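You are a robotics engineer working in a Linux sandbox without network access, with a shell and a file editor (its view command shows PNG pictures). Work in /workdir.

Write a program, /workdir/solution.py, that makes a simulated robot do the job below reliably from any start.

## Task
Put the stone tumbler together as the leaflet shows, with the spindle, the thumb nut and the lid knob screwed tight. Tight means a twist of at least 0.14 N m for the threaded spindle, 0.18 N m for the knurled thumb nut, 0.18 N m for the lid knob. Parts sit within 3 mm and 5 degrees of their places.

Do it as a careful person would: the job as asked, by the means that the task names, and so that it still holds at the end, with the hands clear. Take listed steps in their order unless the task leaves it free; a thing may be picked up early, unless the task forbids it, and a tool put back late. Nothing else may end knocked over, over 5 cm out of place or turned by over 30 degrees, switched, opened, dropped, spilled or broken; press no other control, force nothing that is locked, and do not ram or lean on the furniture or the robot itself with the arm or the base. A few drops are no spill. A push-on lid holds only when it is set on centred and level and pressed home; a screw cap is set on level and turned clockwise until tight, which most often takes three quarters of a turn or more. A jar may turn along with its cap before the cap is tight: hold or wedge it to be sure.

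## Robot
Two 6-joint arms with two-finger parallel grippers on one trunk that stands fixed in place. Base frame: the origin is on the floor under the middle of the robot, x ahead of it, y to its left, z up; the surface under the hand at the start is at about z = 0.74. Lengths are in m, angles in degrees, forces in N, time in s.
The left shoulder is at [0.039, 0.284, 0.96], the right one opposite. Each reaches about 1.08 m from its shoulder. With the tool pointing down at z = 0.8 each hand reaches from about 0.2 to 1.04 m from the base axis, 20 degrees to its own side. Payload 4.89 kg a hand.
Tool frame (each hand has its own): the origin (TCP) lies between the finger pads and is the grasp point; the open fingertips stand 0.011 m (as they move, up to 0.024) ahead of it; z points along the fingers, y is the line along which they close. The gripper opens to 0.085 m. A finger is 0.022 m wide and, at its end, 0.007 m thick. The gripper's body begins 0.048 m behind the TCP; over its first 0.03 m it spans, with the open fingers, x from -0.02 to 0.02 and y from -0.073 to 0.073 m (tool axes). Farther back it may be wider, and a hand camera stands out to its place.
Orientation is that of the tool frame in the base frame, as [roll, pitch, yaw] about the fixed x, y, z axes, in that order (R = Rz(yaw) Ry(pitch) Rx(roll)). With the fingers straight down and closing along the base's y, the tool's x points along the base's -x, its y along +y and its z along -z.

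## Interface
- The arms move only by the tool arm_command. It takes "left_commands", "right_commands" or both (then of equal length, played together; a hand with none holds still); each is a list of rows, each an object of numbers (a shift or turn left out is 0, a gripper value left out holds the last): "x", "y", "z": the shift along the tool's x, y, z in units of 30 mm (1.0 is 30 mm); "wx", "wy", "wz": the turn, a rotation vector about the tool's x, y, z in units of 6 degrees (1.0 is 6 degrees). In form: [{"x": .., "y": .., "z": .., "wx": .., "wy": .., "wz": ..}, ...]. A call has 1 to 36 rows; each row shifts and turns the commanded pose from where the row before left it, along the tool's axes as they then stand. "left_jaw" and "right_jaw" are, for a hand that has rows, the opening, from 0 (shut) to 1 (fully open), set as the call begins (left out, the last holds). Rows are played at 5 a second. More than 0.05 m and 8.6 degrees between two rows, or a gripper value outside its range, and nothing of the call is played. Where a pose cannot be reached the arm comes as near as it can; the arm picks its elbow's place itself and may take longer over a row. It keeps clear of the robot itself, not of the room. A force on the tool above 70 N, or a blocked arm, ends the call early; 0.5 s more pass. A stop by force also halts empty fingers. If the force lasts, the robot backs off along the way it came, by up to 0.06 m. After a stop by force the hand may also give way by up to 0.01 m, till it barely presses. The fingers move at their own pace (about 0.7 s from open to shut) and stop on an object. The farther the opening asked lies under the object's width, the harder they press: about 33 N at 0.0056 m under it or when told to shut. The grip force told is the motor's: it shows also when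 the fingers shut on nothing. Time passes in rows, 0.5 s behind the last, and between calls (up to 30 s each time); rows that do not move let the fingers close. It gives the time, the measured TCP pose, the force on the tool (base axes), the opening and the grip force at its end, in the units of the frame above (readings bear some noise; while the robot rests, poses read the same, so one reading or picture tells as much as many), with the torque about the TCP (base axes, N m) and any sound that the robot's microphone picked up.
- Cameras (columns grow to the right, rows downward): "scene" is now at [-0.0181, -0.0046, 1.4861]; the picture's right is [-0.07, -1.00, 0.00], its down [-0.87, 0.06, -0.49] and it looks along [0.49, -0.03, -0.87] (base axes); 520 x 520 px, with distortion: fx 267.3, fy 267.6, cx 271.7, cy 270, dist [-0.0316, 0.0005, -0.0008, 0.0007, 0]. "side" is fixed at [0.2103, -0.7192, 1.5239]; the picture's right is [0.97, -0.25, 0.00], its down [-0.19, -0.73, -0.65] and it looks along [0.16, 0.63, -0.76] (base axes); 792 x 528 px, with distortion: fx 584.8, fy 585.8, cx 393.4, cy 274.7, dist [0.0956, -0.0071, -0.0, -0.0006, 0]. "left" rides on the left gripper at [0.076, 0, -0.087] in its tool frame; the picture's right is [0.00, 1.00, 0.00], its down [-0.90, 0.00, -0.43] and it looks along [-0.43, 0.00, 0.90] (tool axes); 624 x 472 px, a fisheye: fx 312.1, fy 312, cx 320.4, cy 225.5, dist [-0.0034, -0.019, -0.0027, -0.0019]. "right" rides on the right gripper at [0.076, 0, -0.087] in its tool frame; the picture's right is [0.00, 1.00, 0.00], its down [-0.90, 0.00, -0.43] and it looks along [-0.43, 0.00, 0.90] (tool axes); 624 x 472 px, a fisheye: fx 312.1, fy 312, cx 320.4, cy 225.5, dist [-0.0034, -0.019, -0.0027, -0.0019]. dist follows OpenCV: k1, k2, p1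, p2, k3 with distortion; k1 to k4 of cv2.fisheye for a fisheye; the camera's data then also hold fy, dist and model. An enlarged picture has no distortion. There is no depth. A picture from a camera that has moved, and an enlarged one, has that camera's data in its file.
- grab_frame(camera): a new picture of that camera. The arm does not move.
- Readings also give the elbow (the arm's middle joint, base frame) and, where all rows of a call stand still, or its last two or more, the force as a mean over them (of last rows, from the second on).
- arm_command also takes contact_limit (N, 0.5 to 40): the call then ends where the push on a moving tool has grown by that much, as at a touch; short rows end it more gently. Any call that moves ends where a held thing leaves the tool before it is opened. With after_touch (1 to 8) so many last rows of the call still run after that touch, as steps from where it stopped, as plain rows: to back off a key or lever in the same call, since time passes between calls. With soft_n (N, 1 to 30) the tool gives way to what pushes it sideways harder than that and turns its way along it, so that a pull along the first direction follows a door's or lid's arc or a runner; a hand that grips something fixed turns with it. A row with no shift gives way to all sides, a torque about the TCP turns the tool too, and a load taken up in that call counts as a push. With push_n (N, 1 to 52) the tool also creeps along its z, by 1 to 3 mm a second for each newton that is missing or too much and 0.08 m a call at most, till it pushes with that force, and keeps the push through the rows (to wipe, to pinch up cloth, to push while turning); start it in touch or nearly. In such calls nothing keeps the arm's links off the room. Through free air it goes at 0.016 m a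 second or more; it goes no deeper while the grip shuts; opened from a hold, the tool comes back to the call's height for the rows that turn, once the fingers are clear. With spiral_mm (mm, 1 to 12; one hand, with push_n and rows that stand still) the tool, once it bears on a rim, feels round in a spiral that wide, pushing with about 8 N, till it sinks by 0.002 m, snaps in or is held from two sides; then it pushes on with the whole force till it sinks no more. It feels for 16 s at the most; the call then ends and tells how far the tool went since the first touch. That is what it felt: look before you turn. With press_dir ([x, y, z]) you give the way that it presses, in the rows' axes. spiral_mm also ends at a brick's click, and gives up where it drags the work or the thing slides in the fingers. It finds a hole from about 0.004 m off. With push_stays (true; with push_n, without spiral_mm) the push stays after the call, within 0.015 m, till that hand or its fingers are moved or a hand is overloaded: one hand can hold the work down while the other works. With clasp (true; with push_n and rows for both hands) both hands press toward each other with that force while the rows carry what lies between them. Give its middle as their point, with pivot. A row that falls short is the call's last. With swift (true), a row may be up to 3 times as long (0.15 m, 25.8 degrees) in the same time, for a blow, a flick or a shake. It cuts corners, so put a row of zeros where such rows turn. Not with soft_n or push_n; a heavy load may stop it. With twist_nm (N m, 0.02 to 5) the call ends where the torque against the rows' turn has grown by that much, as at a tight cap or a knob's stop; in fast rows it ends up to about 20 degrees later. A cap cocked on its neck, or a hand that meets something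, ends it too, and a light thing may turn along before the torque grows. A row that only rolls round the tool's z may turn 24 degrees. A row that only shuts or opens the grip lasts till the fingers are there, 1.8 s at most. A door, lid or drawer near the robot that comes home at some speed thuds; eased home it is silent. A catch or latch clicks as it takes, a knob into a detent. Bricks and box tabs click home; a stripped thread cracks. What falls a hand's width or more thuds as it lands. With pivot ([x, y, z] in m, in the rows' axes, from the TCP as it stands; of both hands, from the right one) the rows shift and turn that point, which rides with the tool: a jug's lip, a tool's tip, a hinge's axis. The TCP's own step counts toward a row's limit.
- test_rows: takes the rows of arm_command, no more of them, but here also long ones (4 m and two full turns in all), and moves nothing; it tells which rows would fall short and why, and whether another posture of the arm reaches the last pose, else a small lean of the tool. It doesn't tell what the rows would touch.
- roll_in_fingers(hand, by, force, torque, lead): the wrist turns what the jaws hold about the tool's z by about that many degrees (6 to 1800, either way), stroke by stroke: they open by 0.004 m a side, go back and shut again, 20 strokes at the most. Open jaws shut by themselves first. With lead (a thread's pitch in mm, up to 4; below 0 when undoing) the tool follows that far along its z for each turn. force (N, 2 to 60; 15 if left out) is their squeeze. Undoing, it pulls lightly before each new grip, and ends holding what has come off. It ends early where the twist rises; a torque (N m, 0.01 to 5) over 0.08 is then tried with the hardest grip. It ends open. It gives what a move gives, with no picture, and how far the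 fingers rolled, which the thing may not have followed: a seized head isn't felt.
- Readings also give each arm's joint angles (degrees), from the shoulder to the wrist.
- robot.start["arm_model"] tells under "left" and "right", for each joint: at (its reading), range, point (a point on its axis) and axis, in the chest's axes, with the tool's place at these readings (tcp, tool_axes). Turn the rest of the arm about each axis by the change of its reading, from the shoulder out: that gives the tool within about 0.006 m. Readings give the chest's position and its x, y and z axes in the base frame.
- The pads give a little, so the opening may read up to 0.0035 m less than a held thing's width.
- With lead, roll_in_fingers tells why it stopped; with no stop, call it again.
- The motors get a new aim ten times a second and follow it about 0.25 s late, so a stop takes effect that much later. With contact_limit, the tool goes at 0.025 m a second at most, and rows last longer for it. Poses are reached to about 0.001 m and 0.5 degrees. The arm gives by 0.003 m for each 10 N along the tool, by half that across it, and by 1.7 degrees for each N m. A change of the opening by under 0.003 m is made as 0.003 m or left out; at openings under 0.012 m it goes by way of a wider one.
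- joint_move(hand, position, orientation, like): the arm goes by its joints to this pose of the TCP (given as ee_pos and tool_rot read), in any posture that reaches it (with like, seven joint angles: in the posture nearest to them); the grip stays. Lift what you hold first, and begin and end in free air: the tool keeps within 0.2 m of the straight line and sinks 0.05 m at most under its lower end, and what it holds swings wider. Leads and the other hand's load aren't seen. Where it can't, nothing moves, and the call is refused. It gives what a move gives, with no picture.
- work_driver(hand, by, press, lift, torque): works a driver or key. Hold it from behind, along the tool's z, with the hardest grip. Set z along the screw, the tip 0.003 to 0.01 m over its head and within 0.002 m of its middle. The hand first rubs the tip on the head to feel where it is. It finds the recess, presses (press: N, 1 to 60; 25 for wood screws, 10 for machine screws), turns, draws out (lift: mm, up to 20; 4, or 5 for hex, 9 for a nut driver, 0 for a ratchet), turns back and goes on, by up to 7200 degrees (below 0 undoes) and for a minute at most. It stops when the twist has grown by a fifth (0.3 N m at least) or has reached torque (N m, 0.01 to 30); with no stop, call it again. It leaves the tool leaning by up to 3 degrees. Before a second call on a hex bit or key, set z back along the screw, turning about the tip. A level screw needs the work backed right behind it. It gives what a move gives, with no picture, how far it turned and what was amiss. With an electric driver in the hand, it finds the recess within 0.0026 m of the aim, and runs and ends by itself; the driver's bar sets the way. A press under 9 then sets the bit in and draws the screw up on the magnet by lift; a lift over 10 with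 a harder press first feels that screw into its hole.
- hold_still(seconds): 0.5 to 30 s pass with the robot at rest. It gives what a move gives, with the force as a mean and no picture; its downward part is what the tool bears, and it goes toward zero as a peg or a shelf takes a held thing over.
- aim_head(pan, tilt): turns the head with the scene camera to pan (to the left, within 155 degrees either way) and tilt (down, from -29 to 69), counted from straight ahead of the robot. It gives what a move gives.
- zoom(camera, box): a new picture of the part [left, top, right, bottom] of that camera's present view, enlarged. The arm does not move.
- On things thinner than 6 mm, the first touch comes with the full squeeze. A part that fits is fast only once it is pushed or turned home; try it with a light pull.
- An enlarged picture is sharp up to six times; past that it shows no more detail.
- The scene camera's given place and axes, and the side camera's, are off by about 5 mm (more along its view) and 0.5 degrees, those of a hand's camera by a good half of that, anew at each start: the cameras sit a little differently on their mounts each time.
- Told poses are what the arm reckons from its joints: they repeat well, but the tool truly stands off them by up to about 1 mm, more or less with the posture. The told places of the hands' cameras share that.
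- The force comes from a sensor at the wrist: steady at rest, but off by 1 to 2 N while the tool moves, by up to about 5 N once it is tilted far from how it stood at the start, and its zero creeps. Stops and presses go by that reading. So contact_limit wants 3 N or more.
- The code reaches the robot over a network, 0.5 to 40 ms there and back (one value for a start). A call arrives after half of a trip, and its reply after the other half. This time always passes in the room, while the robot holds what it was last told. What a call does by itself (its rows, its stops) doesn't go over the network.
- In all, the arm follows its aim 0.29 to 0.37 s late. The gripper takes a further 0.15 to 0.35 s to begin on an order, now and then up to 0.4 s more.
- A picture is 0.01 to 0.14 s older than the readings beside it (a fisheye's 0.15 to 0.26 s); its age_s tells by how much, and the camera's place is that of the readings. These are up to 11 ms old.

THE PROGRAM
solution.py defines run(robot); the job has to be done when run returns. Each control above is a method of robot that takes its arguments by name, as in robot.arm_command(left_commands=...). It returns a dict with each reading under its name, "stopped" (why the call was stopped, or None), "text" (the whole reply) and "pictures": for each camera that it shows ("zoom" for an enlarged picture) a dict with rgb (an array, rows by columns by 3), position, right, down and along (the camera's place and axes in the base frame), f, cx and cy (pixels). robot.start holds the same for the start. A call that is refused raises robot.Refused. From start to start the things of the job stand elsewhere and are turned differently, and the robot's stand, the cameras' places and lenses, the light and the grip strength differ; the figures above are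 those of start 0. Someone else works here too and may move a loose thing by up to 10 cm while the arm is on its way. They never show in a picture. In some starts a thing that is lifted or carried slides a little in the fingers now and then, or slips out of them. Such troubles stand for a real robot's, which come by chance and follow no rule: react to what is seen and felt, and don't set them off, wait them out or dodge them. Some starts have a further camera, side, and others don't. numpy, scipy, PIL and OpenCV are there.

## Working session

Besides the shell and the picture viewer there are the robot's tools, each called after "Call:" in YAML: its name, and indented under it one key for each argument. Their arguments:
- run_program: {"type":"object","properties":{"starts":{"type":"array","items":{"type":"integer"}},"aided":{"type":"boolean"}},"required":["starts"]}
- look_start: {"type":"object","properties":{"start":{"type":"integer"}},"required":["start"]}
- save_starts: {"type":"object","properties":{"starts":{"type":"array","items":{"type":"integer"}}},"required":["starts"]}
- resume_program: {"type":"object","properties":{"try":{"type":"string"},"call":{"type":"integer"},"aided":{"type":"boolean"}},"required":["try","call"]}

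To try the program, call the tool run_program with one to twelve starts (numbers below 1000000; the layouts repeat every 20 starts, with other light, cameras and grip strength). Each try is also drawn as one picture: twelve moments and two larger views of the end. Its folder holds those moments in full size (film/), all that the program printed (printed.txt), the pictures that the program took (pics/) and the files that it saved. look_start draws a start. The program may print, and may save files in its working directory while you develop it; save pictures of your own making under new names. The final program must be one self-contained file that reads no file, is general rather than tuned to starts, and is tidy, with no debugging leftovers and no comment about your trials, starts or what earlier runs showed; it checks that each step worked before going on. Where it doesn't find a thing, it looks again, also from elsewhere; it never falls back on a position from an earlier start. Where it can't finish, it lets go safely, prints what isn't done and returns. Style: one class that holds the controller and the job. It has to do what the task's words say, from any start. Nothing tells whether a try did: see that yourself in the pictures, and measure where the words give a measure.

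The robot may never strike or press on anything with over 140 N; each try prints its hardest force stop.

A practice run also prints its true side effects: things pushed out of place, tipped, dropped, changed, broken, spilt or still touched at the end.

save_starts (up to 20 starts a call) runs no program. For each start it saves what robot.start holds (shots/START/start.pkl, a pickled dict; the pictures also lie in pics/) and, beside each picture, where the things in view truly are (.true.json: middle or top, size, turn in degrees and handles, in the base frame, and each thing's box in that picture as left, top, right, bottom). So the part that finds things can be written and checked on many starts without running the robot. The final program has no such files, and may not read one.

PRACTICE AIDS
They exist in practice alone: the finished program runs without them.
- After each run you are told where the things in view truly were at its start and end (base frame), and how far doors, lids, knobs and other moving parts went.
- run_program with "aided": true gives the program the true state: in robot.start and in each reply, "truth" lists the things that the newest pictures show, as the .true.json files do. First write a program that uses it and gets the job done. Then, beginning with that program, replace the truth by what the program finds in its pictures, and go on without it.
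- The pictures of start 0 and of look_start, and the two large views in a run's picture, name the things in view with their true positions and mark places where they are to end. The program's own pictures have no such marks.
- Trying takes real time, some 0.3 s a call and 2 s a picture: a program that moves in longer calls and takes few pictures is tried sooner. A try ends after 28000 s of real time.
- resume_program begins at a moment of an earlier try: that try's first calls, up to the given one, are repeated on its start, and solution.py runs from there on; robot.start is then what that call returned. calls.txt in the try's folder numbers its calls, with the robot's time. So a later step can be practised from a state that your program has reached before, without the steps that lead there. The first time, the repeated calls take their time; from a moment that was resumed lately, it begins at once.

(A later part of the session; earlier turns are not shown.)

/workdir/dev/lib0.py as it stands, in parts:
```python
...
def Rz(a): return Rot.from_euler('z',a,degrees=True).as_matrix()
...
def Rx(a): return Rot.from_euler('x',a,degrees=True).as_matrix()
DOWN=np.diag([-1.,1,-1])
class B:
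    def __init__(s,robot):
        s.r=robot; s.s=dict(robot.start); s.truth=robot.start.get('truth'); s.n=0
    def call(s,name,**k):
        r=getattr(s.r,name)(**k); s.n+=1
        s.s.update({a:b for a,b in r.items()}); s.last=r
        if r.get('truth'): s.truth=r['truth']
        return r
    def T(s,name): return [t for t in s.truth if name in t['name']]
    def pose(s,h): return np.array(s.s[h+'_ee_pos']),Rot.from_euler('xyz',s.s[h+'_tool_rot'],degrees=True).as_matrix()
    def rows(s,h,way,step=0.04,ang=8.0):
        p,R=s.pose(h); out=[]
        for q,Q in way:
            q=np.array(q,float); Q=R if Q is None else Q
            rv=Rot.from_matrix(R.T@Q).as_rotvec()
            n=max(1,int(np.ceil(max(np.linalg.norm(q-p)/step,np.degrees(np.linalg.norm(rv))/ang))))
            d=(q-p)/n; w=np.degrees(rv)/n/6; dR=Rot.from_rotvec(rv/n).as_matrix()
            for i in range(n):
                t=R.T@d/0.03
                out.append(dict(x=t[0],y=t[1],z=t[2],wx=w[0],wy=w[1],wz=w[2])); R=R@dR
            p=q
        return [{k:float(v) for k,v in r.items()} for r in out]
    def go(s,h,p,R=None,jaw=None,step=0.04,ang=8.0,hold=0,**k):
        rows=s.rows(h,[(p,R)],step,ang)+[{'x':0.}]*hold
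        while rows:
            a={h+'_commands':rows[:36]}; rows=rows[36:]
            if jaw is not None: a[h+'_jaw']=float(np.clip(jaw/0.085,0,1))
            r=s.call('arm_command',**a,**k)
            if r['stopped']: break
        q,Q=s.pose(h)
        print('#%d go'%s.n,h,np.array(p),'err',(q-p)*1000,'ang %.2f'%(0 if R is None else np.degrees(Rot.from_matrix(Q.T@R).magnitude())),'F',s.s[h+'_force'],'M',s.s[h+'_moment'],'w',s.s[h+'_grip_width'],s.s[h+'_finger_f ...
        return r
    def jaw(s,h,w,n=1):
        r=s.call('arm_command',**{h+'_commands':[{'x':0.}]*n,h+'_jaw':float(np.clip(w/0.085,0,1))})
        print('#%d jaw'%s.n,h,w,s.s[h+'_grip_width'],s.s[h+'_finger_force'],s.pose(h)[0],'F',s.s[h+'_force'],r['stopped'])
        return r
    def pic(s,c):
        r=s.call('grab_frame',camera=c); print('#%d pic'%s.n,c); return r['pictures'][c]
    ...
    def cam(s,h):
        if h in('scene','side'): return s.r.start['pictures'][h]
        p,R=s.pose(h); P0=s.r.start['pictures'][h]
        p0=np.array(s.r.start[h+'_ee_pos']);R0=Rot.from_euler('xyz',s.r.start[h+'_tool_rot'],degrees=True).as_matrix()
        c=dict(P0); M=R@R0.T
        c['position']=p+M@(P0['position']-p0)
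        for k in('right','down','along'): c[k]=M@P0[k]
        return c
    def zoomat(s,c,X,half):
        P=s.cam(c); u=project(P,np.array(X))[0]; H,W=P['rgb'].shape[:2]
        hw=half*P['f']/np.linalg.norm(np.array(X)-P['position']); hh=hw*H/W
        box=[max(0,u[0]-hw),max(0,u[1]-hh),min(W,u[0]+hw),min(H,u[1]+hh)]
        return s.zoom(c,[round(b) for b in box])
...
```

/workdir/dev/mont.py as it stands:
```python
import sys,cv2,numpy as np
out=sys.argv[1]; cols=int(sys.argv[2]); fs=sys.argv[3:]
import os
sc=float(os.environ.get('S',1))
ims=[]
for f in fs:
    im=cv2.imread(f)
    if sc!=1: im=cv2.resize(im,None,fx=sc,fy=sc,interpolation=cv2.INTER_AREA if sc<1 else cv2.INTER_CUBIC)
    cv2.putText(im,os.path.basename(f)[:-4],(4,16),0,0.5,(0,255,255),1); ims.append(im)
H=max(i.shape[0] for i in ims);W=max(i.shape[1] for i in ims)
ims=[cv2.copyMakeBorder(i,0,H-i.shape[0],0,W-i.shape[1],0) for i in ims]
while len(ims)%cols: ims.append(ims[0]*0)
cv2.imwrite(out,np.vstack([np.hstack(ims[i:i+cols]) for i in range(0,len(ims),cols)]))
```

View /workdir/my/m1.png

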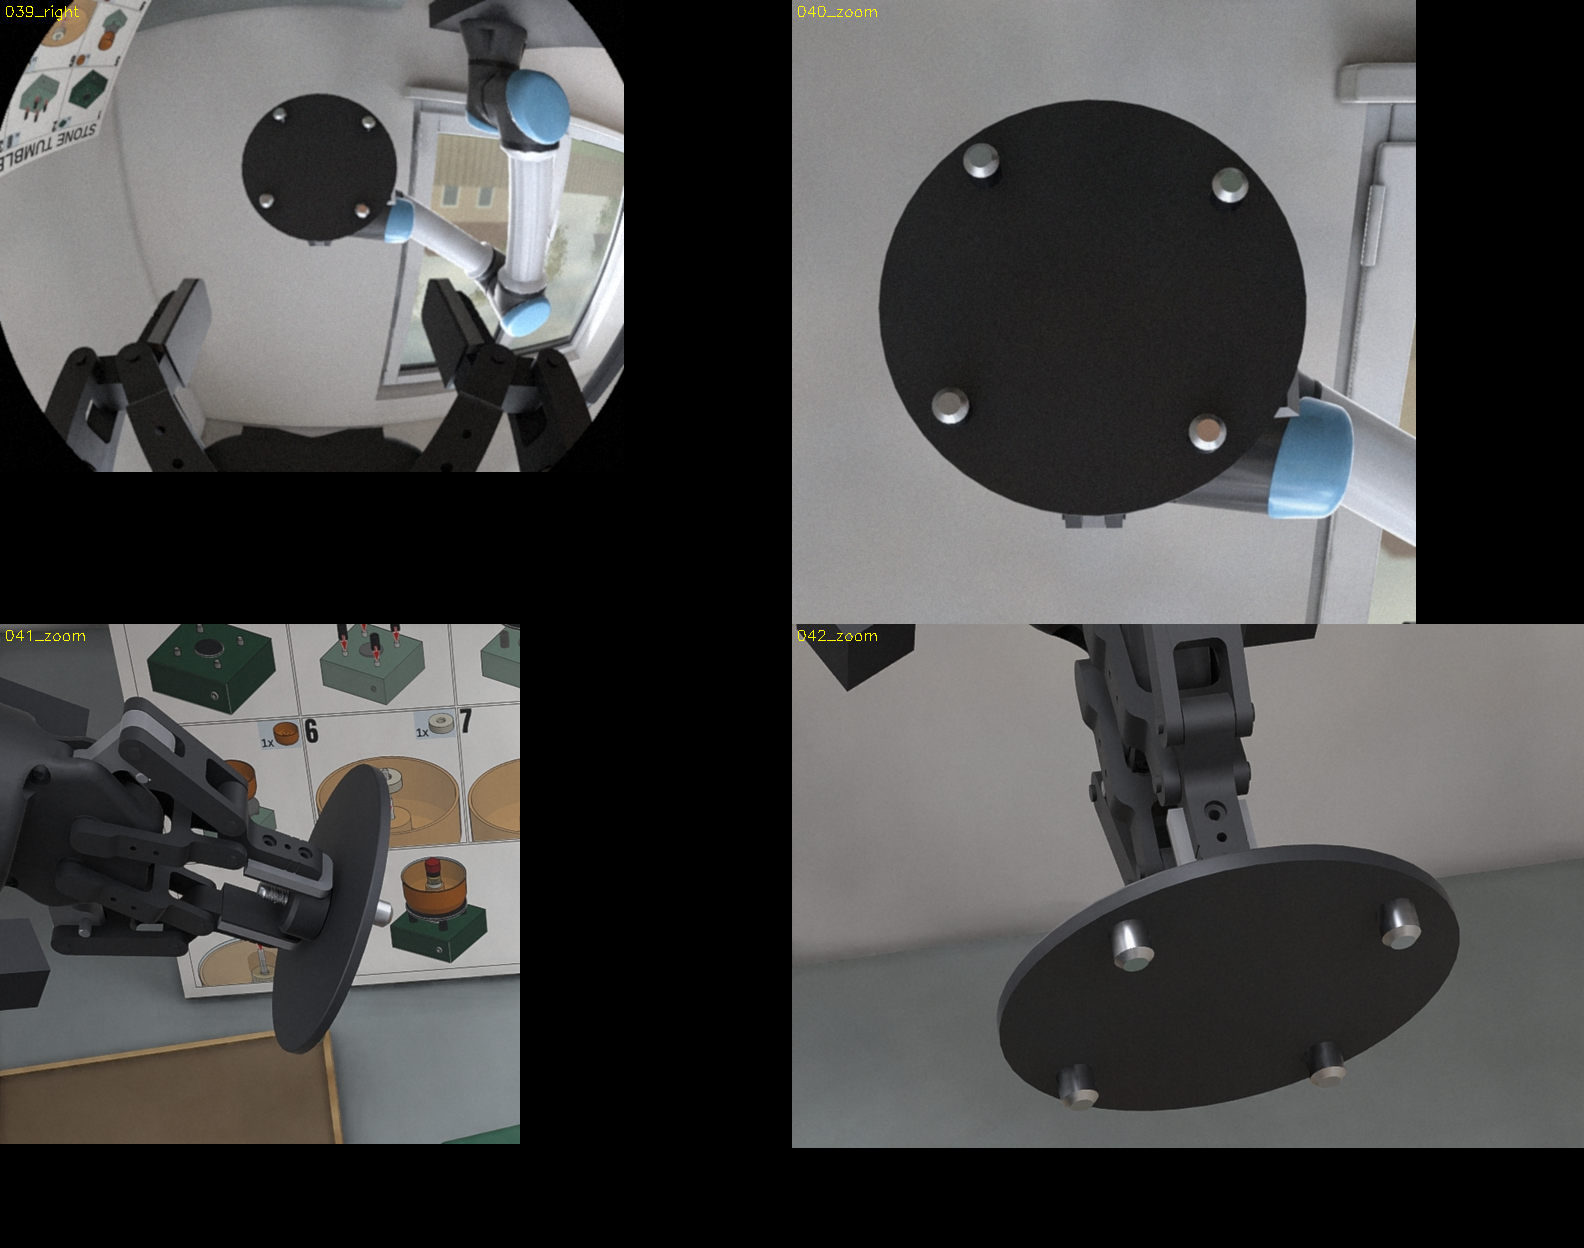

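```bash
cd /workdir; cat > dev/util.py <<'EOF'
import json,cv2,numpy as np
np.set_printoptions(precision=4,suppress=True,linewidth=200)
def load(f):
    f=f.replace('.png','')
    P=json.load(open(f+'.json')); P['rgb']=cv2.imread(f+'.png')[:,:,::-1].copy()
    for k in('position','right','down','along'): P[k]=np.array(P[k])
    return P
def ray(P,u,v):
    d=P['along']+(u-P['cx'])/P['f']*P['right']+(v-P['cy'])/P['f']*P['down']; return d/np.linalg.norm(d)
def atz(P,u,v,z):
    d=ray(P,u,v); return P['position']+d*(z-P['position'][2])/d[2]
EOF
cat > /tmp/c.py <<'EOF'
import sys; sys.path.insert(0,'dev')
from util import *
P=load('runs/003_start0/pics/023_zoom'); print({k:v for k,v in P.items() if k!='rgb'})
X=np.array([atz(P,u-624,v,0.811) for u,v in[(747.5,210),(1045.5,149),(1080,410.5),(829,454)]])
print(X,X.mean(0),np.linalg.norm(X-np.roll(X,1,0),axis=1),np.degrees(np.arctan2(*(X-np.roll(X,1,0))[:,1::-1].T)))
print('disc',np.linalg.norm(atz(P,842-624,304,.802)-atz(P,1011-624,304,.802)),'peg',np.linalg.norm(atz(P,1024-624,149,.809)-atz(P,1069-624,149,.809)),np.linalg.norm(atz(P,1030-624,149,.811)-atz(P,1061-624,149,.811)))
EOF
python3 /tmp/c.py
cat > dev/e3.py <<'EOF'
def run(robot):
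    b=B(robot)
    T={t['name']:t for t in b.truth}
    base=T['tumbler base']; c=np.array(base['centre']); yaw=(base['yaw']+45)%90-45
    pegs=[c[:2]+(Rz(yaw)@np.array([i,j,0])*0.037)[:2] for i,j in((1,-1),(-1,-1),(1,1),(-1,1))]
    b.go('right',[0.42,-0.30,1.05],DOWN)
    for t,pg in zip(b.T('spring'),pegs):
        s=t['centre']
        b.go('left',[s[0],s[1],0.88],DOWN,jaw=0.04)
        b.go('left',[s[0],s[1],0.787],DOWN)
        b.jaw('left',0.0)
        b.go('left',[s[0],s[1],0.89],DOWN)
        b.go('left',[pg[0],pg[1],0.89],DOWN)
        b.go('left',[pg[0],pg[1],0.856],DOWN)
        b.zoomat('left',[pg[0],pg[1],0.83],0.04)
        b.go('left',[pg[0],pg[1],0.83],DOWN,contact_limit=5,step=0.002)
        b.jaw('left',0.035)
        b.go('left',[pg[0],pg[1],0.89],DOWN)
    b.zoomat('side',c+[0,0,0.04],0.12)
    print(b.T('spring'))
    d=T['tumbler deck']; s=d['centre']; dy=(yaw-d['yaw']+45)%90-45
    b.go('left',[s[0],s[1],0.88],DOWN,jaw=0.05)
    b.go('left',[s[0],s[1],0.791],DOWN)
    b.jaw('left',0)
    b.go('left',[s[0],s[1],0.90],DOWN)
    R=Rz(dy)@DOWN
    b.go('left',[c[0],c[1],0.90],R)
    b.go('left',[c[0],c[1],0.88],R)
    b.go('left',[c[0],c[1],0.85],R,contact_limit=8,step=0.002)
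    b.jaw('left',0.05)
    b.go('left',[c[0],c[1],0.95],DOWN)
    b.zoomat('side',c+[0,0,0.04],0.12)
    print(b.T('spring'),b.T('tumbler deck'))
EOF
cat dev/lib0.py dev/e3.py > solution.py
```

```text
{'position': array([ 0.3153, -0.0407,  0.9799]), 'right': array([0.0031, 1.    , 0.0015]), 'down': array([ 0.9022, -0.0035,  0.4312]), 'along': array([ 0.4312, -0.    , -0.9022]), 'f': 668.3, 'cx': 308.8, 'cy': 338.7, 'age_s': 0.22}
[[ 0.3593 -0.0881  0.811 ]
 [ 0.3443 -0.0127  0.811 ]
 [ 0.4197  0.0027  0.811 ]
 [ 0.4349 -0.0725  0.811 ]] [ 0.3895 -0.0427  0.811 ] [0.0772 0.0768 0.077  0.0767] [-168.3516  101.2644   11.5667  -78.5687]
disc 0.048655539496392154 peg 0.011236964881910371 0.0076503954897808564
```

```bash
cd /workdir; sed -i 's/\*0.037)/*0.038)/' dev/e3.py; cat dev/lib0.py dev/e3.py > solution.py
```

```text
(no output)
```

Call:
run_program:
  starts: [0]
  aided: true

```text
start 0: the program ran to its end; ended at 76 s after 52 calls; force stops 0; side effects: none; picture: runs/005_start0/film.png
truly, at the start (base frame, m): tumbler base middle [0.392, -0.04, 0.775], turned -79.0 degrees; coil spring middle [0.418, 0.295, 0.765], turned -31.0 degrees; coil spring middle [0.288, 0.137, 0.765], turned 10.0 degrees; coil spring middle [0.355, 0.167, 0.765], turned 19.0 degrees; coil spring middle [0.395, 0.211, 0.765], turned 131.0 degrees; tumbler deck middle [0.49, 0.207, 0.771], turned -84.0 degrees; tumbler bowl middle [0.354, -0.249, 0.783], turned 92.0 degrees; thick washer middle [0.258, -0.408, 0.744], turned -31.0 degrees; tumbler lid middle [0.509, -0.323, 0.757], turned 92.0 degrees; threaded spindle middle [0.278, 0.223, 0.758], turned -141.0 degrees; knurled thumb nut middle [0.387, -0.37, 0.755], turned 92.0 degrees; lid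 knob middle [0.51, -0.202, 0.759], turned 70.0 degrees; deck board middle [0.42, 0.219, 0.746], turned -84.0 degrees; tumbler leaflet middle [0.722, 0.017, 0.873], turned -89.0 degrees; bowl board middle [0.431, -0.286, 0.746], turned -88.0 degrees
truly, at the end (base frame, m): tumbler base middle [0.392, -0.04, 0.775], turned -79.0 degrees; coil spring middle [0.437, -0.07, 0.816], turned -23.0 degrees; coil spring middle [0.362, -0.085, 0.816], turned 11.0 degrees; coil spring middle [0.422, 0.005, 0.816], turned 23.0 degrees; coil spring middle [0.347, -0.01, 0.816], turned 131.0 degrees; tumbler deck middle [0.393, -0.04, 0.844], turned -79.0 degrees; tumbler bowl middle [0.354, -0.249, 0.783], turned 92.0 degrees; thick washer middle [0.258, -0.408, 0.744], turned -31.0 degrees; tumbler lid middle [0.509, -0.323, 0.757], turned 92.0 degrees; threaded spindle middle [0.277, 0.224, 0.758], turned 178.0 degrees; knurled thumb nut middle [0.387, -0.37, 0.755], turned 92.0 degrees; lid knob middle [0.51, -0.202, 0.759], turned 70.0 degrees; bowl board middle [0.431, -0.286, 0.746], turned -88.0 degrees; deck board middle [0.42, 0.219, 0.746], turned -84.0 degrees; tumbler leaflet middle [0.722, 0.017, 0.873], turned -89.0 degrees
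019, 0.019, 0.032], 'yaw': 23.0, 'tilt': 0, 'foot_top_z': [0.8, 0.832]}, {'name': 'coil spring', 'centre': [0.346, -0.01, 0.816], 'size': [0.019, 0.019, 0.032], 'yaw': 131.0, 'tilt': 0, 'foot_top_z': [0.8, 0.832]}]
#43 go left [0.49  0.207 0.88 ] err [-0.5  0.9 -1. ] ang 0.22 F [0.6, -0.4, 0.3] M [0.04, 0.06, 0.0] w 0.0496 0.0 None J [10.0, 8.8, 0.0, 122.6, 131.6, 89.9, 10.0]
#44 go left [0.49  0.207 0.791] err [-0.6 -0.5  0.6] ang 0.40 F [0.9, 0.3, 0.2] M [-0.05, 0.12, -0.01] w 0.0496 0.0 None J [10.2, 19.8, 0.0, 126.4, 145.8, 89.9, 10.2]
#45 jaw left 0 0.0297 32.9 [0.4897 0.2065 0.7916] F [0.6, 0.1, 1.1] None
#46 go left [0.49  0.207 0.9  ] err [-0.6 -0.2 -0.2] ang 0.14 F [0.6, 0.1, -1.2] M [-0.03, 0.07, -0.03] w 0.0297 32.1 None J [10.1, 6.9, 0.0, 120.9, 127.6, 89.9, 10.1]
#47 go left [ 0.392 -0.04   0.9  ] err [ 0.7 -0.4 -1.5] ang 0.40 F [0.4, 0.2, -1.1] M [-0.06, 0.06, -0.02] w 0.0297 31.9 None J [40.6, 18.0, 0.0, 106.7, 124.4, 90.3, 45.7]
#48 go left [ 0.392 -0.04   0.88 ] err [ 0.5 -0.4  0.8] ang 0.41 F [0.1, 0.6, -0.8] M [-0.11, 0.02, 0.0] w 0.0297 32.3 None J [40.4, 19.2, 0.0, 108.4, 127.8, 89.7, 45.4]
#49 go left [ 0.392 -0.04   0.85 ] err [ 0.4  0.5 14.6] ang 0.14 F [0.5, -0.1, 0.7] M [-0.02, 0.06, 0.01] w 0.0297 32.7 stopped in row 12 (left hand): the force on the tool changed by as much as was asked; the commanded pose now lies on the row's line, as far along as the tool got J [40.4, 20.7, 0.0, 109.1, 129.7, 89.9, 45.5]
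#50 jaw left 0.05 0.0501 0.0 [ 0.3923 -0.0395  0.8646] F [0.4, 0.1, 0.5] None
#51 go left [ 0.392 -0.04   0.95 ] err [ 0.4 -0.3  0. ] ang 0.37 F [0.1, 0.1, 0.2] M [-0.03, 0.01, -0.04] w 0.0501 0.0 None J [40.6, 13.9, 0.0, 103.6, 117.9, 90.0, 40.5]
#52 zoom side [326, 186, 466, 280] 5.59 times; it has an f, cx and cy of its own
[{'name': 'coil spring', 'centre': [0.437, -0.07, 0.816], 'size': [0.019, 0.019, 0.032], 'yaw': -23.0, 'tilt': 0, 'foot_top_z': [0.8, 0.832]}, {'name': 'coil spring', 'centre': [0.362, -0.085, 0.816], 'size': [0.019, 0.019, 0.032], 'yaw': 11.0, 'tilt': 0, 'foot_top_z': [0.8, 0.832]}, {'name': 'coil spring', 'centre': [0.422, 0.005, 0.816], 'size': [0.019, 0.019, 0.032], 'yaw': 23.0, 'tilt': 0, 'foot_top_z': [0.8, 0.832]}, {'name': 'coil spring', 'centre': [0.347, -0.01, 0.816], 'size': [0.019, 0.019, 0.032], 'yaw': 131.0, 'tilt': 0, 'foot_top_z': [0.8, 0.832]}] [{'name': 'tumbler deck', 'centre': [0.393, -0.04, 0.844], 'size': [0.132, 0.132, 0.044], 'yaw': -79.0, 'tilt': 0, 'foot_top_z': [0.822, 0.866]}]
```

```bash
cd /workdir; head -12 runs/005_start0/printed.txt | cut -c1-330; P=runs/005_start0/pics; S=0.7 python3 dev/mont.py my/m1.png 3 $(ls $P/*.png | tail -6)
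```

```text
#1 go right [ 0.42 -0.3   1.05] err [-0.1 -0.1 -0.2] ang 0.24 F [0.1, -0.3, 0.3] M [0.04, 0.0, 0.0] w 0.0851 0.1 None J [-2.4, -18.0, 0.0, 118.6, 100.7, 89.7, -2.3]
#2 go left [0.418 0.295 0.88 ] err [-0.2  0.2 -0.4] ang 0.36 F [1.1, -0.3, 0.5] M [0.05, 0.18, -0.01] w 0.0403 0.1 None J [-1.6, -5.0, 0.0, 136.8, 131.6, 89.8, -1.6]
#3 go left [0.418 0.295 0.787] err [0.3 0.  0.4] ang 0.36 F [0.4, 0.2, 0.5] M [-0.05, 0.06, -0.01] w 0.0403 0.0 None J [-1.2, 10.4, 0.0, 142.6, 153.2, 90.3, -1.2]
#4 jaw left 0.0 0.0176 32.9 [0.4183 0.295  0.7874] F [0.7, 0.3, 0.5] None
#5 go left [0.418 0.295 0.89 ] err [-0.4  0.7 -0.4] ang 0.20 F [0.4, 0.4, -0.1] M [-0.07, 0.02, -0.04] w 0.0176 33.2 None J [-1.7, -6.4, 0.0, 136.1, 129.7, 89.8, -1.7]
#6 go left [ 0.4366 -0.0701  0.89  ] err [ 0.0474 -1.1489 -1.    ] ang 0.10 F [1.0, 0.5, 0.0] M [-0.1, 0.14, -0.03] w 0.0176 33.4 None J [40.0, 24.5, 0.0, 98.8, 123.4, 89.9, 39.9]
#7 go left [ 0.4366 -0.0701  0.856 ] err [0.4474 0.3511 0.5   ] ang 0.32 F [0.3, -0.1, 0.2] M [0.02, 0.06, -0.01] w 0.0176 32.6 None J [40.0, 27.1, 0.0, 100.5, 127.5, 90.3, 40.0]
#8 zoom left [225, 198, 409, 336] 3.14 times; it has an f, cx and cy of its own
#9 go left [ 0.4366 -0.0701  0.83  ] err [0.9474 0.5511 7.9   ] ang 0.14 F [0.5, 0.4, 0.4] M [-0.05, 0.04, 0.0] w 0.0176 32.4 stopped in row 12 (left hand): the force on the tool changed by as much as was asked; the commanded pose now lies on the row's line, as far along as the tool got J [39.8, 28.6, 0.0, 101.7, 130.4, 90.0, 39
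#10 jaw left 0.035 0.0347 0.1 [ 0.4375 -0.0696  0.8379] F [0.3, 0.1, 0.2] None
#11 go left [ 0.4366 -0.0701  0.89  ] err [-0.4526  0.4511  0.6   ] ang 0.28 F [0.3, 0.2, -0.3] M [-0.03, 0.04, -0.02] w 0.0347 0.1 None J [39.9, 24.4, 0.0, 98.7, 122.8, 90.0, 39.9]
#12 go left [0.288 0.137 0.88 ] err [-0.5 -0.4 -1.5] ang 0.20 F [0.2, 0.1, -0.3] M [-0.02, 0.02, -0.02] w 0.0395 0.1 None J [29.5, -7.4, 0.0, 139.2, 131.8, 89.8, 29.5]
```

View /workdir/my/m1.png

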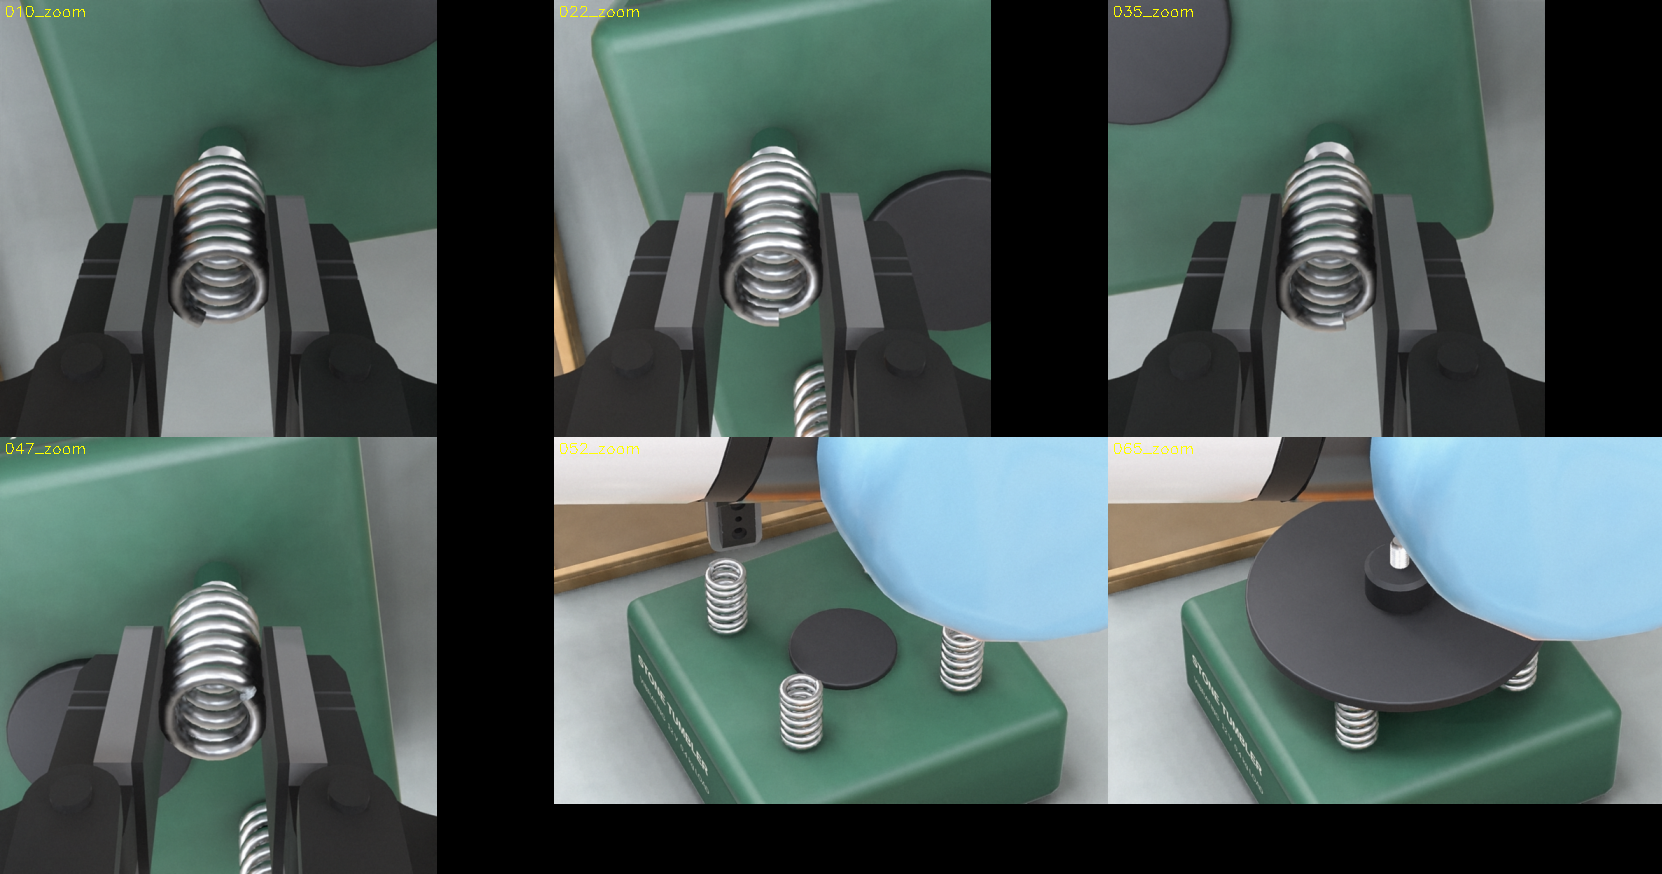

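```bash
cd /workdir; tail -3 runs/005_start0/calls.txt; python3 - <<'EOF'
s=open('dev/lib0.py').read()
s=s.replace("""s.truth=robot.start.get('truth'); s.n=0""","""s.truth=robot.start.get('truth'); s.n=0
        if 'left_ee_pos' not in s.s or 'arm_model' not in s.s:
            print('resumed',list(s.s)); s.call('hold_still',seconds=0.5)
        s.P0={}; s.pose0={h:s.pose(h) for h in('left','right')}
        for c in('left','right','scene','side'):
            s.P0[c]=robot.start.get('pictures',{}).get(c) or s.pic(c)""")
s=s.replace("return s.r.start['pictures'][h]","return s.P0[h]").replace("P0=s.r.start['pictures'][h]","P0=s.P0[h]")
s=s.replace("p0=np.array(s.r.start[h+'_ee_pos']);R0=Rot.from_euler('xyz',s.r.start[h+'_tool_rot'],degrees=True).as_matrix()","p0,R0=s.pose0[h]")
s=s.replace("if r.get('truth'): s.truth=r['truth']","""if r.get('truth'):
            names={t['name'] for t in r['truth']}
            s.truth=[t for t in (s.truth or []) if t['name'] not in names]+r['truth']""")
open('dev/lib0.py','w').write(s)
EOF
cat > /tmp/c.py <<'EOF'
import sys; sys.path.insert(0,'dev')
from util import *
P=load('runs/003_start0/pics/009_zoom')
A=atz(P,805-624,158,0.752);B=atz(P,1000-624,400,0.762);C=atz(P,905-624,278,0.757)
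print(A,C,B,np.linalg.norm(A-B),np.linalg.norm(C-B),np.degrees(np.arctan2(*(A-B)[1::-1])))
EOF
python3 /tmp/c.py
cat > dev/e4.py <<'EOF'
def run(robot):
    b=B(robot)
    b.go('right',[0.42,-0.30,1.05],DOWN)
    # how commanded and measured poses relate
    p=np.array([0.35,0.2,0.95])
    for i in range(3):
        b.go('left',p,DOWN)
    r=b.call('hold_still',seconds=1); print(b.pose('left')[0],b.s['left_tool_rot'])
    for i in range(4):
        b.call('arm_command',left_commands=[{'x':0.}]); print('zero row',b.pose('left')[0],b.s['left_tool_rot'])
    for i in range(4):
        b.call('arm_command',left_commands=[{'x':0.01}]); print('0.3mm',b.pose('left')[0],b.s['left_tool_rot'])
    for i in range(3):
        b.call('arm_command',left_commands=[{'z':1.0}]); print('down',b.pose('left')[0],b.s['left_tool_rot'])
        b.call('arm_command',left_commands=[{'z':-1.0}]); print('up',b.pose('left')[0],b.s['left_tool_rot'])
    sp=b.T('spindle')[0]; print(sp)
    b.go('left',np.array(sp['centre'])+[0.04,0,0.08],DOWN)
    b.zoomat('left',sp['centre'],0.06)
    b.go('left',np.array(sp['centre'])+[0,-0.04,0.08],Rz(-90)@DOWN)
    b.zoomat('left',sp['centre'],0.06)
EOF
cat dev/lib0.py dev/e4.py > solution.py
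```

```text
50 74.7 s arm_command
51 76.0 s arm_command
52 76.0 s zoom
[0.2467 0.1974 0.752 ] [0.2699 0.2168 0.757 ] [0.2954 0.2364 0.762 ] 0.06320115000897804 0.032513493290282386 -141.30084809442752
```

Call:
resume_program:
  try: "005_start0"
  call: 52
  aided: true

```text
start 0: the program ran to its end; ended at 99 s after 27 calls; force stops 0; side effects: none; picture: runs/006_start0/film.png
truly, at the start (base frame, m): tumbler base middle [0.392, -0.04, 0.775], turned -79.0 degrees; coil spring middle [0.418, 0.295, 0.765], turned -31.0 degrees; coil spring middle [0.288, 0.137, 0.765], turned 10.0 degrees; coil spring middle [0.355, 0.167, 0.765], turned 19.0 degrees; coil spring middle [0.395, 0.211, 0.765], turned 131.0 degrees; tumbler deck middle [0.49, 0.207, 0.771], turned -84.0 degrees; tumbler bowl middle [0.354, -0.249, 0.783], turned 92.0 degrees; thick washer middle [0.258, -0.408, 0.744], turned -31.0 degrees; tumbler lid middle [0.509, -0.323, 0.757], turned 92.0 degrees; threaded spindle middle [0.278, 0.223, 0.758], turned -141.0 degrees; knurled thumb nut middle [0.387, -0.37, 0.755], turned 92.0 degrees; lid knob middle [0.51, -0.202, 0.759], turned 70.0 degrees; deck board middle [0.42, 0.219, 0.746], turned -84.0 degrees; tumbler leaflet middle [0.722, 0.017, 0.873], turned -89.0 degrees; bowl board middle [0.431, -0.286, 0.746], turned -88.0 degrees
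truly, at the end (base frame, m): tumbler base middle [0.392, -0.04, 0.775], turned -79.0 degrees; coil spring middle [0.437, -0.07, 0.816], turned -23.0 degrees; coil spring middle [0.362, -0.085, 0.816], turned 11.0 degrees; tumbler deck middle [0.393, -0.04, 0.844], turned -79.0 degrees; tumbler bowl middle [0.354, -0.249, 0.783], turned 92.0 degrees; thick washer middle [0.258, -0.408, 0.744], turned -31.0 degrees; tumbler lid middle [0.509, -0.323, 0.757], turned 92.0 degrees; threaded spindle middle [0.277, 0.224, 0.758], turned 178.0 degrees; knurled thumb nut middle [0.387, -0.37, 0.755], turned 92.0 degrees; lid knob middle [0.51, -0.202, 0.759], turned 70.0 degrees; deck board middle [0.42, 0.219, 0.746], turned -84.0 degrees; bowl board middle [0.431, -0.286, 0.746], turned -88.0 degrees
#1 pic left
#2 pic right
#3 pic scene
#4 pic side
#5 go right [ 0.42 -0.3   1.05] err [0.4 0.3 0.2] ang 0.14 F [-0.2, -0.5, 0.2] M [0.07, -0.03, -0.02] w 0.0851 0.1 None J [-2.2, -17.8, 0.0, 118.5, 100.6, 89.9, -2.1]
#6 go left [0.35 0.2  0.95] err [0.5 0.1 0.1] ang 0.22 F [0.5, 0.1, 0.4] M [-0.03, 0.06, -0.02] w 0.0501 0.1 None J [15.4, -15.1, 0.0, 132.1, 117.0, 89.8, 15.3]
#7 go left [0.35 0.2  0.95] err [-0.3  0.   0.1] ang 0.52 F [0.1, 0.4, 0.0] M [-0.07, 0.01, -0.02] w 0.0501 0.0 None J [15.9, -14.9, 0.0, 131.9, 116.8, 90.4, 15.8]
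#8 go left [0.35 0.2  0.95] err [0.3 0.2 0.2] ang 0.17 F [0.2, 0.8, 0.0] M [-0.11, 0.03, -0.01] w 0.0501 0.1 None J [15.5, -15.0, 0.0, 132.0, 116.9, 89.9, 15.5]
[0.3506 0.2002 0.9501] [-180.0, -0.1, 179.9]
zero row [0.3506 0.2002 0.9501] [-180.0, -0.1, 179.9]
zero row [0.3506 0.2002 0.9501] [-180.0, -0.1, 179.9]
zero row [0.3506 0.2002 0.9501] [-180.0, -0.1, 179.9]
zero row [0.3506 0.2002 0.9501] [-180.0, -0.1, 179.9]
0.3mm [0.3498 0.2002 0.9502] [-180.0, -0.1, 179.9]
0.3mm [0.3499 0.2002 0.9502] [-180.0, -0.1, 179.9]
0.3mm [0.3499 0.2002 0.9502] [-180.0, -0.1, 179.9]
0.3mm [0.3489 0.2002 0.9502] [-180.0, -0.1, 179.9]
down [0.3491 0.2    0.9204] [-180.0, -0.2, 179.9]
up [0.3487 0.1999 0.9501] [-179.9, 0.1, 179.9]
down [0.3493 0.2001 0.9203] [-179.9, 0.1, 179.9]
up [0.349  0.2001 0.9503] [-179.9, 0.2, 179.9]
down [0.349  0.1999 0.9202] [-179.9, 0.1, 179.9]
up [0.3486 0.2    0.9506] [-179.9, 0.2, 179.9]
{'name': 'threaded spindle', 'centre': [0.277, 0.224, 0.758], 'size': [0.027, 0.027, 0.082], 'yaw': 178.0, 'tilt': 100, 'foot_top_z': [0.735, 0.78]}
#24 go left [0.317 0.224 0.838] err [ 0.2  0.  -0.2] ang 0.17 F [0.8, 0.1, 0.6] M [-0.02, 0.11, -0.01] w 0.0501 0.1 None J [12.7, -7.6, 0.0, 147.8, 140.1, 89.9, 12.6]
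#25 zoom left [209, 69, 428, 235] 2.47 times; it has an f, cx and cy of its own
#26 go left [0.277 0.184 0.838] err [-0.2 -0.4  0.1] ang 0.14 F [0.2, -0.1, 0.2] M [0.01, 0.02, 0.0] w 0.0501 0.0 None J [22.7, -8.2, 0.0, 148.3, 140.1, 89.9, -67.2]
#27 zoom left [210, 68, 428, 234] 2.48 times; it has an f, cx and cy of its own
```

```bash
cd /workdir; P=runs/006_start0/pics; S=1 python3 dev/mont.py my/m1.png 2 $(ls $P/*.png | tail -2); ls $P/*.png | tail -2
```

```text
runs/006_start0/pics/094_zoom.png
runs/006_start0/pics/097_zoom.png
```

View /workdir/my/m1.png

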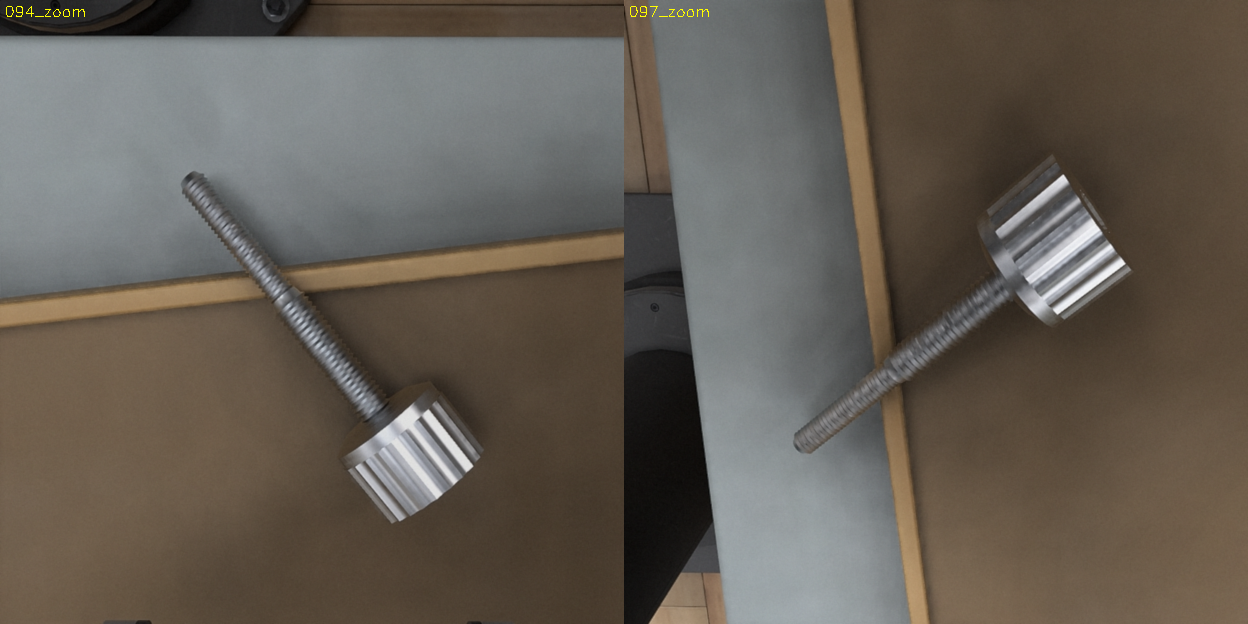

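```bash
cd /workdir; cat > /tmp/c.py <<'EOF'
import sys; sys.path.insert(0,'dev')
from util import *
P=load('runs/006_start0/pics/097_zoom')
A=atz(P,798-624,447,0.751);B=atz(P,1012-624,283,0.762);C=atz(P,892-624,372,0.757);D=atz(P,1093-624,212,0.765)
print(A,C,B,D,np.linalg.norm(A-B),np.linalg.norm(C-B),np.linalg.norm(D-B),np.degrees(np.arctan2(*(A-B)[1::-1])),(A+D)/2)
EOF
python3 /tmp/c.py
python3 - <<'EOF'
s=open('dev/lib0.py').read()
s=s.replace("p,R=s.pose(h); out=[]","p,R=s.cmd[h]; out=[]")
s=s.replace("        s.P0={};","        s.cmd={h:s.pose(h) for h in('left','right')}\n        s.P0={};")
s=s.replace("""        q,Q=s.pose(h)
        print(""","""        q,Q=s.pose(h)
        s.cmd[h]=(q,Q) if r['stopped'] or k.get('push_n') or np.linalg.norm(q-p)>0.004 else (np.array(p,float),s.cmd[h][1] if R is None else R)
        print(""")
s=s.replace("    def pic(s,c):","""    def roll(s,h,**k):
        r=s.call('roll_in_fingers',hand=h,**k); s.cmd[h]=s.pose(h)
        print('#%d roll'%s.n,k,{a:b for a,b in r.items() if not any(w in a for w in('truth','text','elbow','chest','head','left' if h=='right' else 'right'))})
        return r
    def pic(s,c):""")
open('dev/lib0.py','w').write(s)
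EOF
cat > dev/e5.py <<'EOF'
def run(robot):
    b=B(robot)
    sp=b.T('spindle')[0]; c=np.array(sp['centre']); az=np.radians(-142); el=np.radians(-10)
    a=np.array([np.cos(az)*np.cos(el),np.sin(az)*np.cos(el),np.sin(el)])
    head=c-a*0.032
    x=-a; y=np.cross([0,0,-1],x); y/=np.linalg.norm(y); z=np.cross(x,y); R=np.c_[x,y,z]
    print(R)
    g=head-z*0.0155
    b.go('left',[0.35,0.22,0.92],DOWN,jaw=0.045)
    b.go('left',g-z*0.08,Rz(-142)@DOWN)
    b.go('left',g-z*0.04,R)
    b.go('left',g,R,contact_limit=5)
    b.jaw('left',0)
    b.go('left',g+[0,0,0.12],R)
    b.pic('left')
    H=np.array([0.42,0.17,0.90])
    RL=Rx(-45)@Rz(-90)@DOWN; RR=Rx(45)@Rz(90)@DOWN
    b.go('left',H-RL[:,2]*0.0155,RL)
    a=-RL[:,0]
    b.go('right',[0.42,-0.1,1.05],Rz(90)@DOWN,jaw=0.03)
    b.go('right',H+a*0.12,RR)
    b.pic('right'); b.zoomat('right',H+a*0.03,0.06)
    b.zoomat('scene',H+a*0.03,0.08)
    b.go('right',H+a*0.048,RR,contact_limit=5)
    b.pic('right')
    b.zoomat('scene',H+a*0.03,0.08)
    b.jaw('right',0)
    b.jaw('left',0.05)
    print(b.s['text'])
    b.go('left',H-RL[:,2]*0.08,RL)
    b.pic('right'); b.zoomat('right',H+a*0.02,0.05); b.zoomat('left',H+a*0.02,0.06)
    print(b.T('spindle'),b.pose('right'))
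    b.go('left',[0.40,0.35,1.0],DOWN)
    b.go('right',[0.393,0.05,0.98],DOWN)
    b.go('right',[0.393,-0.04,0.98],DOWN)
    b.pic('right')
    print(b.T('spindle'),b.pose('right'))
EOF
cat dev/lib0.py dev/e5.py > solution.py
```

```text
[0.2435 0.1966 0.751 ] [0.2668 0.2162 0.757 ] [0.292  0.2359 0.762 ] [0.3068 0.2495 0.765 ] 0.06330290830572045 0.0323308030786958 0.02030594332682859 -140.98978227942317 [0.2751 0.223  0.758 ]
```

Call:
resume_program:
  try: "005_start0"
  call: 52
  aided: true

```text
start 0: the program ran to its end; ended at 112 s after 30 calls; force stops 0; side effects: tum spindle is still touched; picture: runs/007_start0/film.png
truly, at the start (base frame, m): tumbler base middle [0.392, -0.04, 0.775], turned -79.0 degrees; coil spring middle [0.418, 0.295, 0.765], turned -31.0 degrees; coil spring middle [0.288, 0.137, 0.765], turned 10.0 degrees; coil spring middle [0.355, 0.167, 0.765], turned 19.0 degrees; coil spring middle [0.395, 0.211, 0.765], turned 131.0 degrees; tumbler deck middle [0.49, 0.207, 0.771], turned -84.0 degrees; tumbler bowl middle [0.354, -0.249, 0.783], turned 92.0 degrees; thick washer middle [0.258, -0.408, 0.744], turned -31.0 degrees; tumbler lid middle [0.509, -0.323, 0.757], turned 92.0 degrees; threaded spindle middle [0.278, 0.223, 0.758], turned -141.0 degrees; knurled thumb nut middle [0.387, -0.37, 0.755], turned 92.0 degrees; lid knob middle [0.51, -0.202, 0.759], turned 70.0 degrees; deck board middle [0.42, 0.219, 0.746], turned -84.0 degrees; tumbler leaflet middle [0.722, 0.017, 0.873], turned -89.0 degrees; bowl board middle [0.431, -0.286, 0.746], turned -88.0 degrees
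truly, at the end (base frame, m): tumbler base middle [0.392, -0.04, 0.775], turned -79.0 degrees; coil spring middle [0.437, -0.07, 0.816], turned -23.0 degrees; coil spring middle [0.362, -0.085, 0.816], turned 11.0 degrees; coil spring middle [0.422, 0.005, 0.816], turned 23.0 degrees; coil spring middle [0.347, -0.01, 0.816], turned 131.0 degrees; tumbler deck middle [0.393, -0.04, 0.844], turned -79.0 degrees; tumbler bowl middle [0.354, -0.249, 0.783], turned 92.0 degrees; thick washer middle [0.258, -0.408, 0.744], turned -31.0 degrees; tumbler lid middle [0.509, -0.323, 0.757], turned 92.0 degrees; threaded spindle middle [0.392, -0.04, 0.965], turned 9.0 degrees; knurled thumb nut middle [0.387, -0.37, 0.755], turned 92.0 degrees; lid knob middle [0.51, -0.202, 0.759], turned 70.0 degrees; deck board middle [0.42, 0.219, 0.746], turned -84.0 degrees; bowl board middle [0.431, -0.286, 0.746], turned -88.0 degrees; tumbler leaflet middle [0.722, 0.017, 0.873], turned -89.0 degrees
d cy of its own
#21 jaw right 0 0.0076 32.8 [0.4199 0.1358 0.9337] F [3.5, -1.4, -0.5] None
#22 jaw left 0.05 0.0504 0.0 [0.4194 0.1809 0.9107] F [-1.8, 1.6, 1.1] None
time_s: 103.1
left_ee_pos: [0.4194, 0.1809, 0.9107]
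left_tool_rot: [-179.5, 44.9, 90.2]
left_force: [-1.8, 1.6, 1.1]
left_mean force: [-2.24, 1.76, 0.9]
left_moment: [-0.11, -0.17, 0.17]
left_grip_width: 0.0504
left_finger_force: 0.0
left_joint angles: [-10.7, -3.7, 0.0, 139.9, 125.3, 46.2, -105.1]
left_elbow: [0.034, 0.4081, 1.384]
right_ee_pos: [0.4194, 0.1356, 0.9337]
right_tool_rot: [179.8, 44.7, -90.2]
right_force: [0.8, -1.5, -0.8]
right_mean force: [1.61, -1.27, -0.84]
right_moment: [0.23, 0.15, 0.13]
right_grip_width: 0.0076
right_finger_force: 32.9
right_joint angles: [32.3, 22.4, 0.0, 116.1, 166.4, 53.5, -48.3]
right_elbow: [0.193, -0.3271, 1.3528]
left joints allow a turn about the tool's z of: [70.0, -280.0]
chest position: [-0.0001, 0.0, 0.9599]
chest axes: [[1.0, 0.0, 0.0], [0.0, 1.0, 0.0], [0.0, 0.0, 1.0]]
head pan, tilt: [-3.9, 60.3]
#23 go left [0.42   0.2266 0.9566] err [-0.8    -0.4685  0.2315] ang 0.30 F [-1.3, 1.3, 1.0] M [-0.09, -0.13, 0.13] w 0.0507 0.1 None J [-18.1, -11.7, 0.0, 135.5, 106.2, 48.0, -114.8]
#24 pic right
#25 zoom right [209, 190, 436, 361] 2.44 times; it has an f, cx and cy of its own
#26 zoom left [223, 173, 418, 321] 2.99 times; it has an f, cx and cy of its own
[{'name': 'threaded spindle', 'centre': [0.419, 0.146, 0.922], 'size': [0.027, 0.027, 0.082], 'yaw': 103.0, 'tilt': 46, 'foot_top_z': [0.882, 0.961]}] (array([0.4195, 0.1357, 0.9334]), array([[-0.0025, -1.    , -0.001 ],
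       [-0.7108,  0.001 ,  0.7034],
       [-0.7034,  0.0025, -0.7108]]))
#27 go left [0.4  0.35 1.  ] err [-0.3 -0.2  0.1] ang 0.30 F [0.4, 0.0, 0.0] M [-0.01, 0.08, -0.01] w 0.0507 0.0 None J [-10.9, -21.4, 0.0, 128.2, 106.8, 90.2, -11.1]
#28 go right [0.393 0.05  0.98 ] err [-0.3 -0.7  0.4] ang 0.30 F [0.2, 0.0, -1.2] M [0.01, 0.01, -0.01] w 0.0076 32.6 None J [41.3, 13.4, 0.0, 99.1, 112.4, 90.2, 41.3]
#29 go right [ 0.393 -0.04   0.98 ] err [-0.1 -0.5  0.2] ang 0.22 F [0.3, 0.2, -1.1] M [-0.04, 0.05, 0.0] w 0.0076 33.1 None J [33.5, 4.1, 0.0, 110.2, 114.2, 90.2, 33.4]
#30 pic right
[{'name': 'threaded spindle', 'centre': [0.392, -0.04, 0.965], 'size': [0.027, 0.027, 0.082], 'yaw': 9.0, 'tilt': 2, 'foot_top_z': [0.924, 1.007]}] (array([ 0.3929, -0.0405,  0.9802]), array([[-1.    , -0.0017,  0.    ],
       [-0.0017,  1.    , -0.0035],
       [-0.    , -0.0035, -1.    ]]))
```

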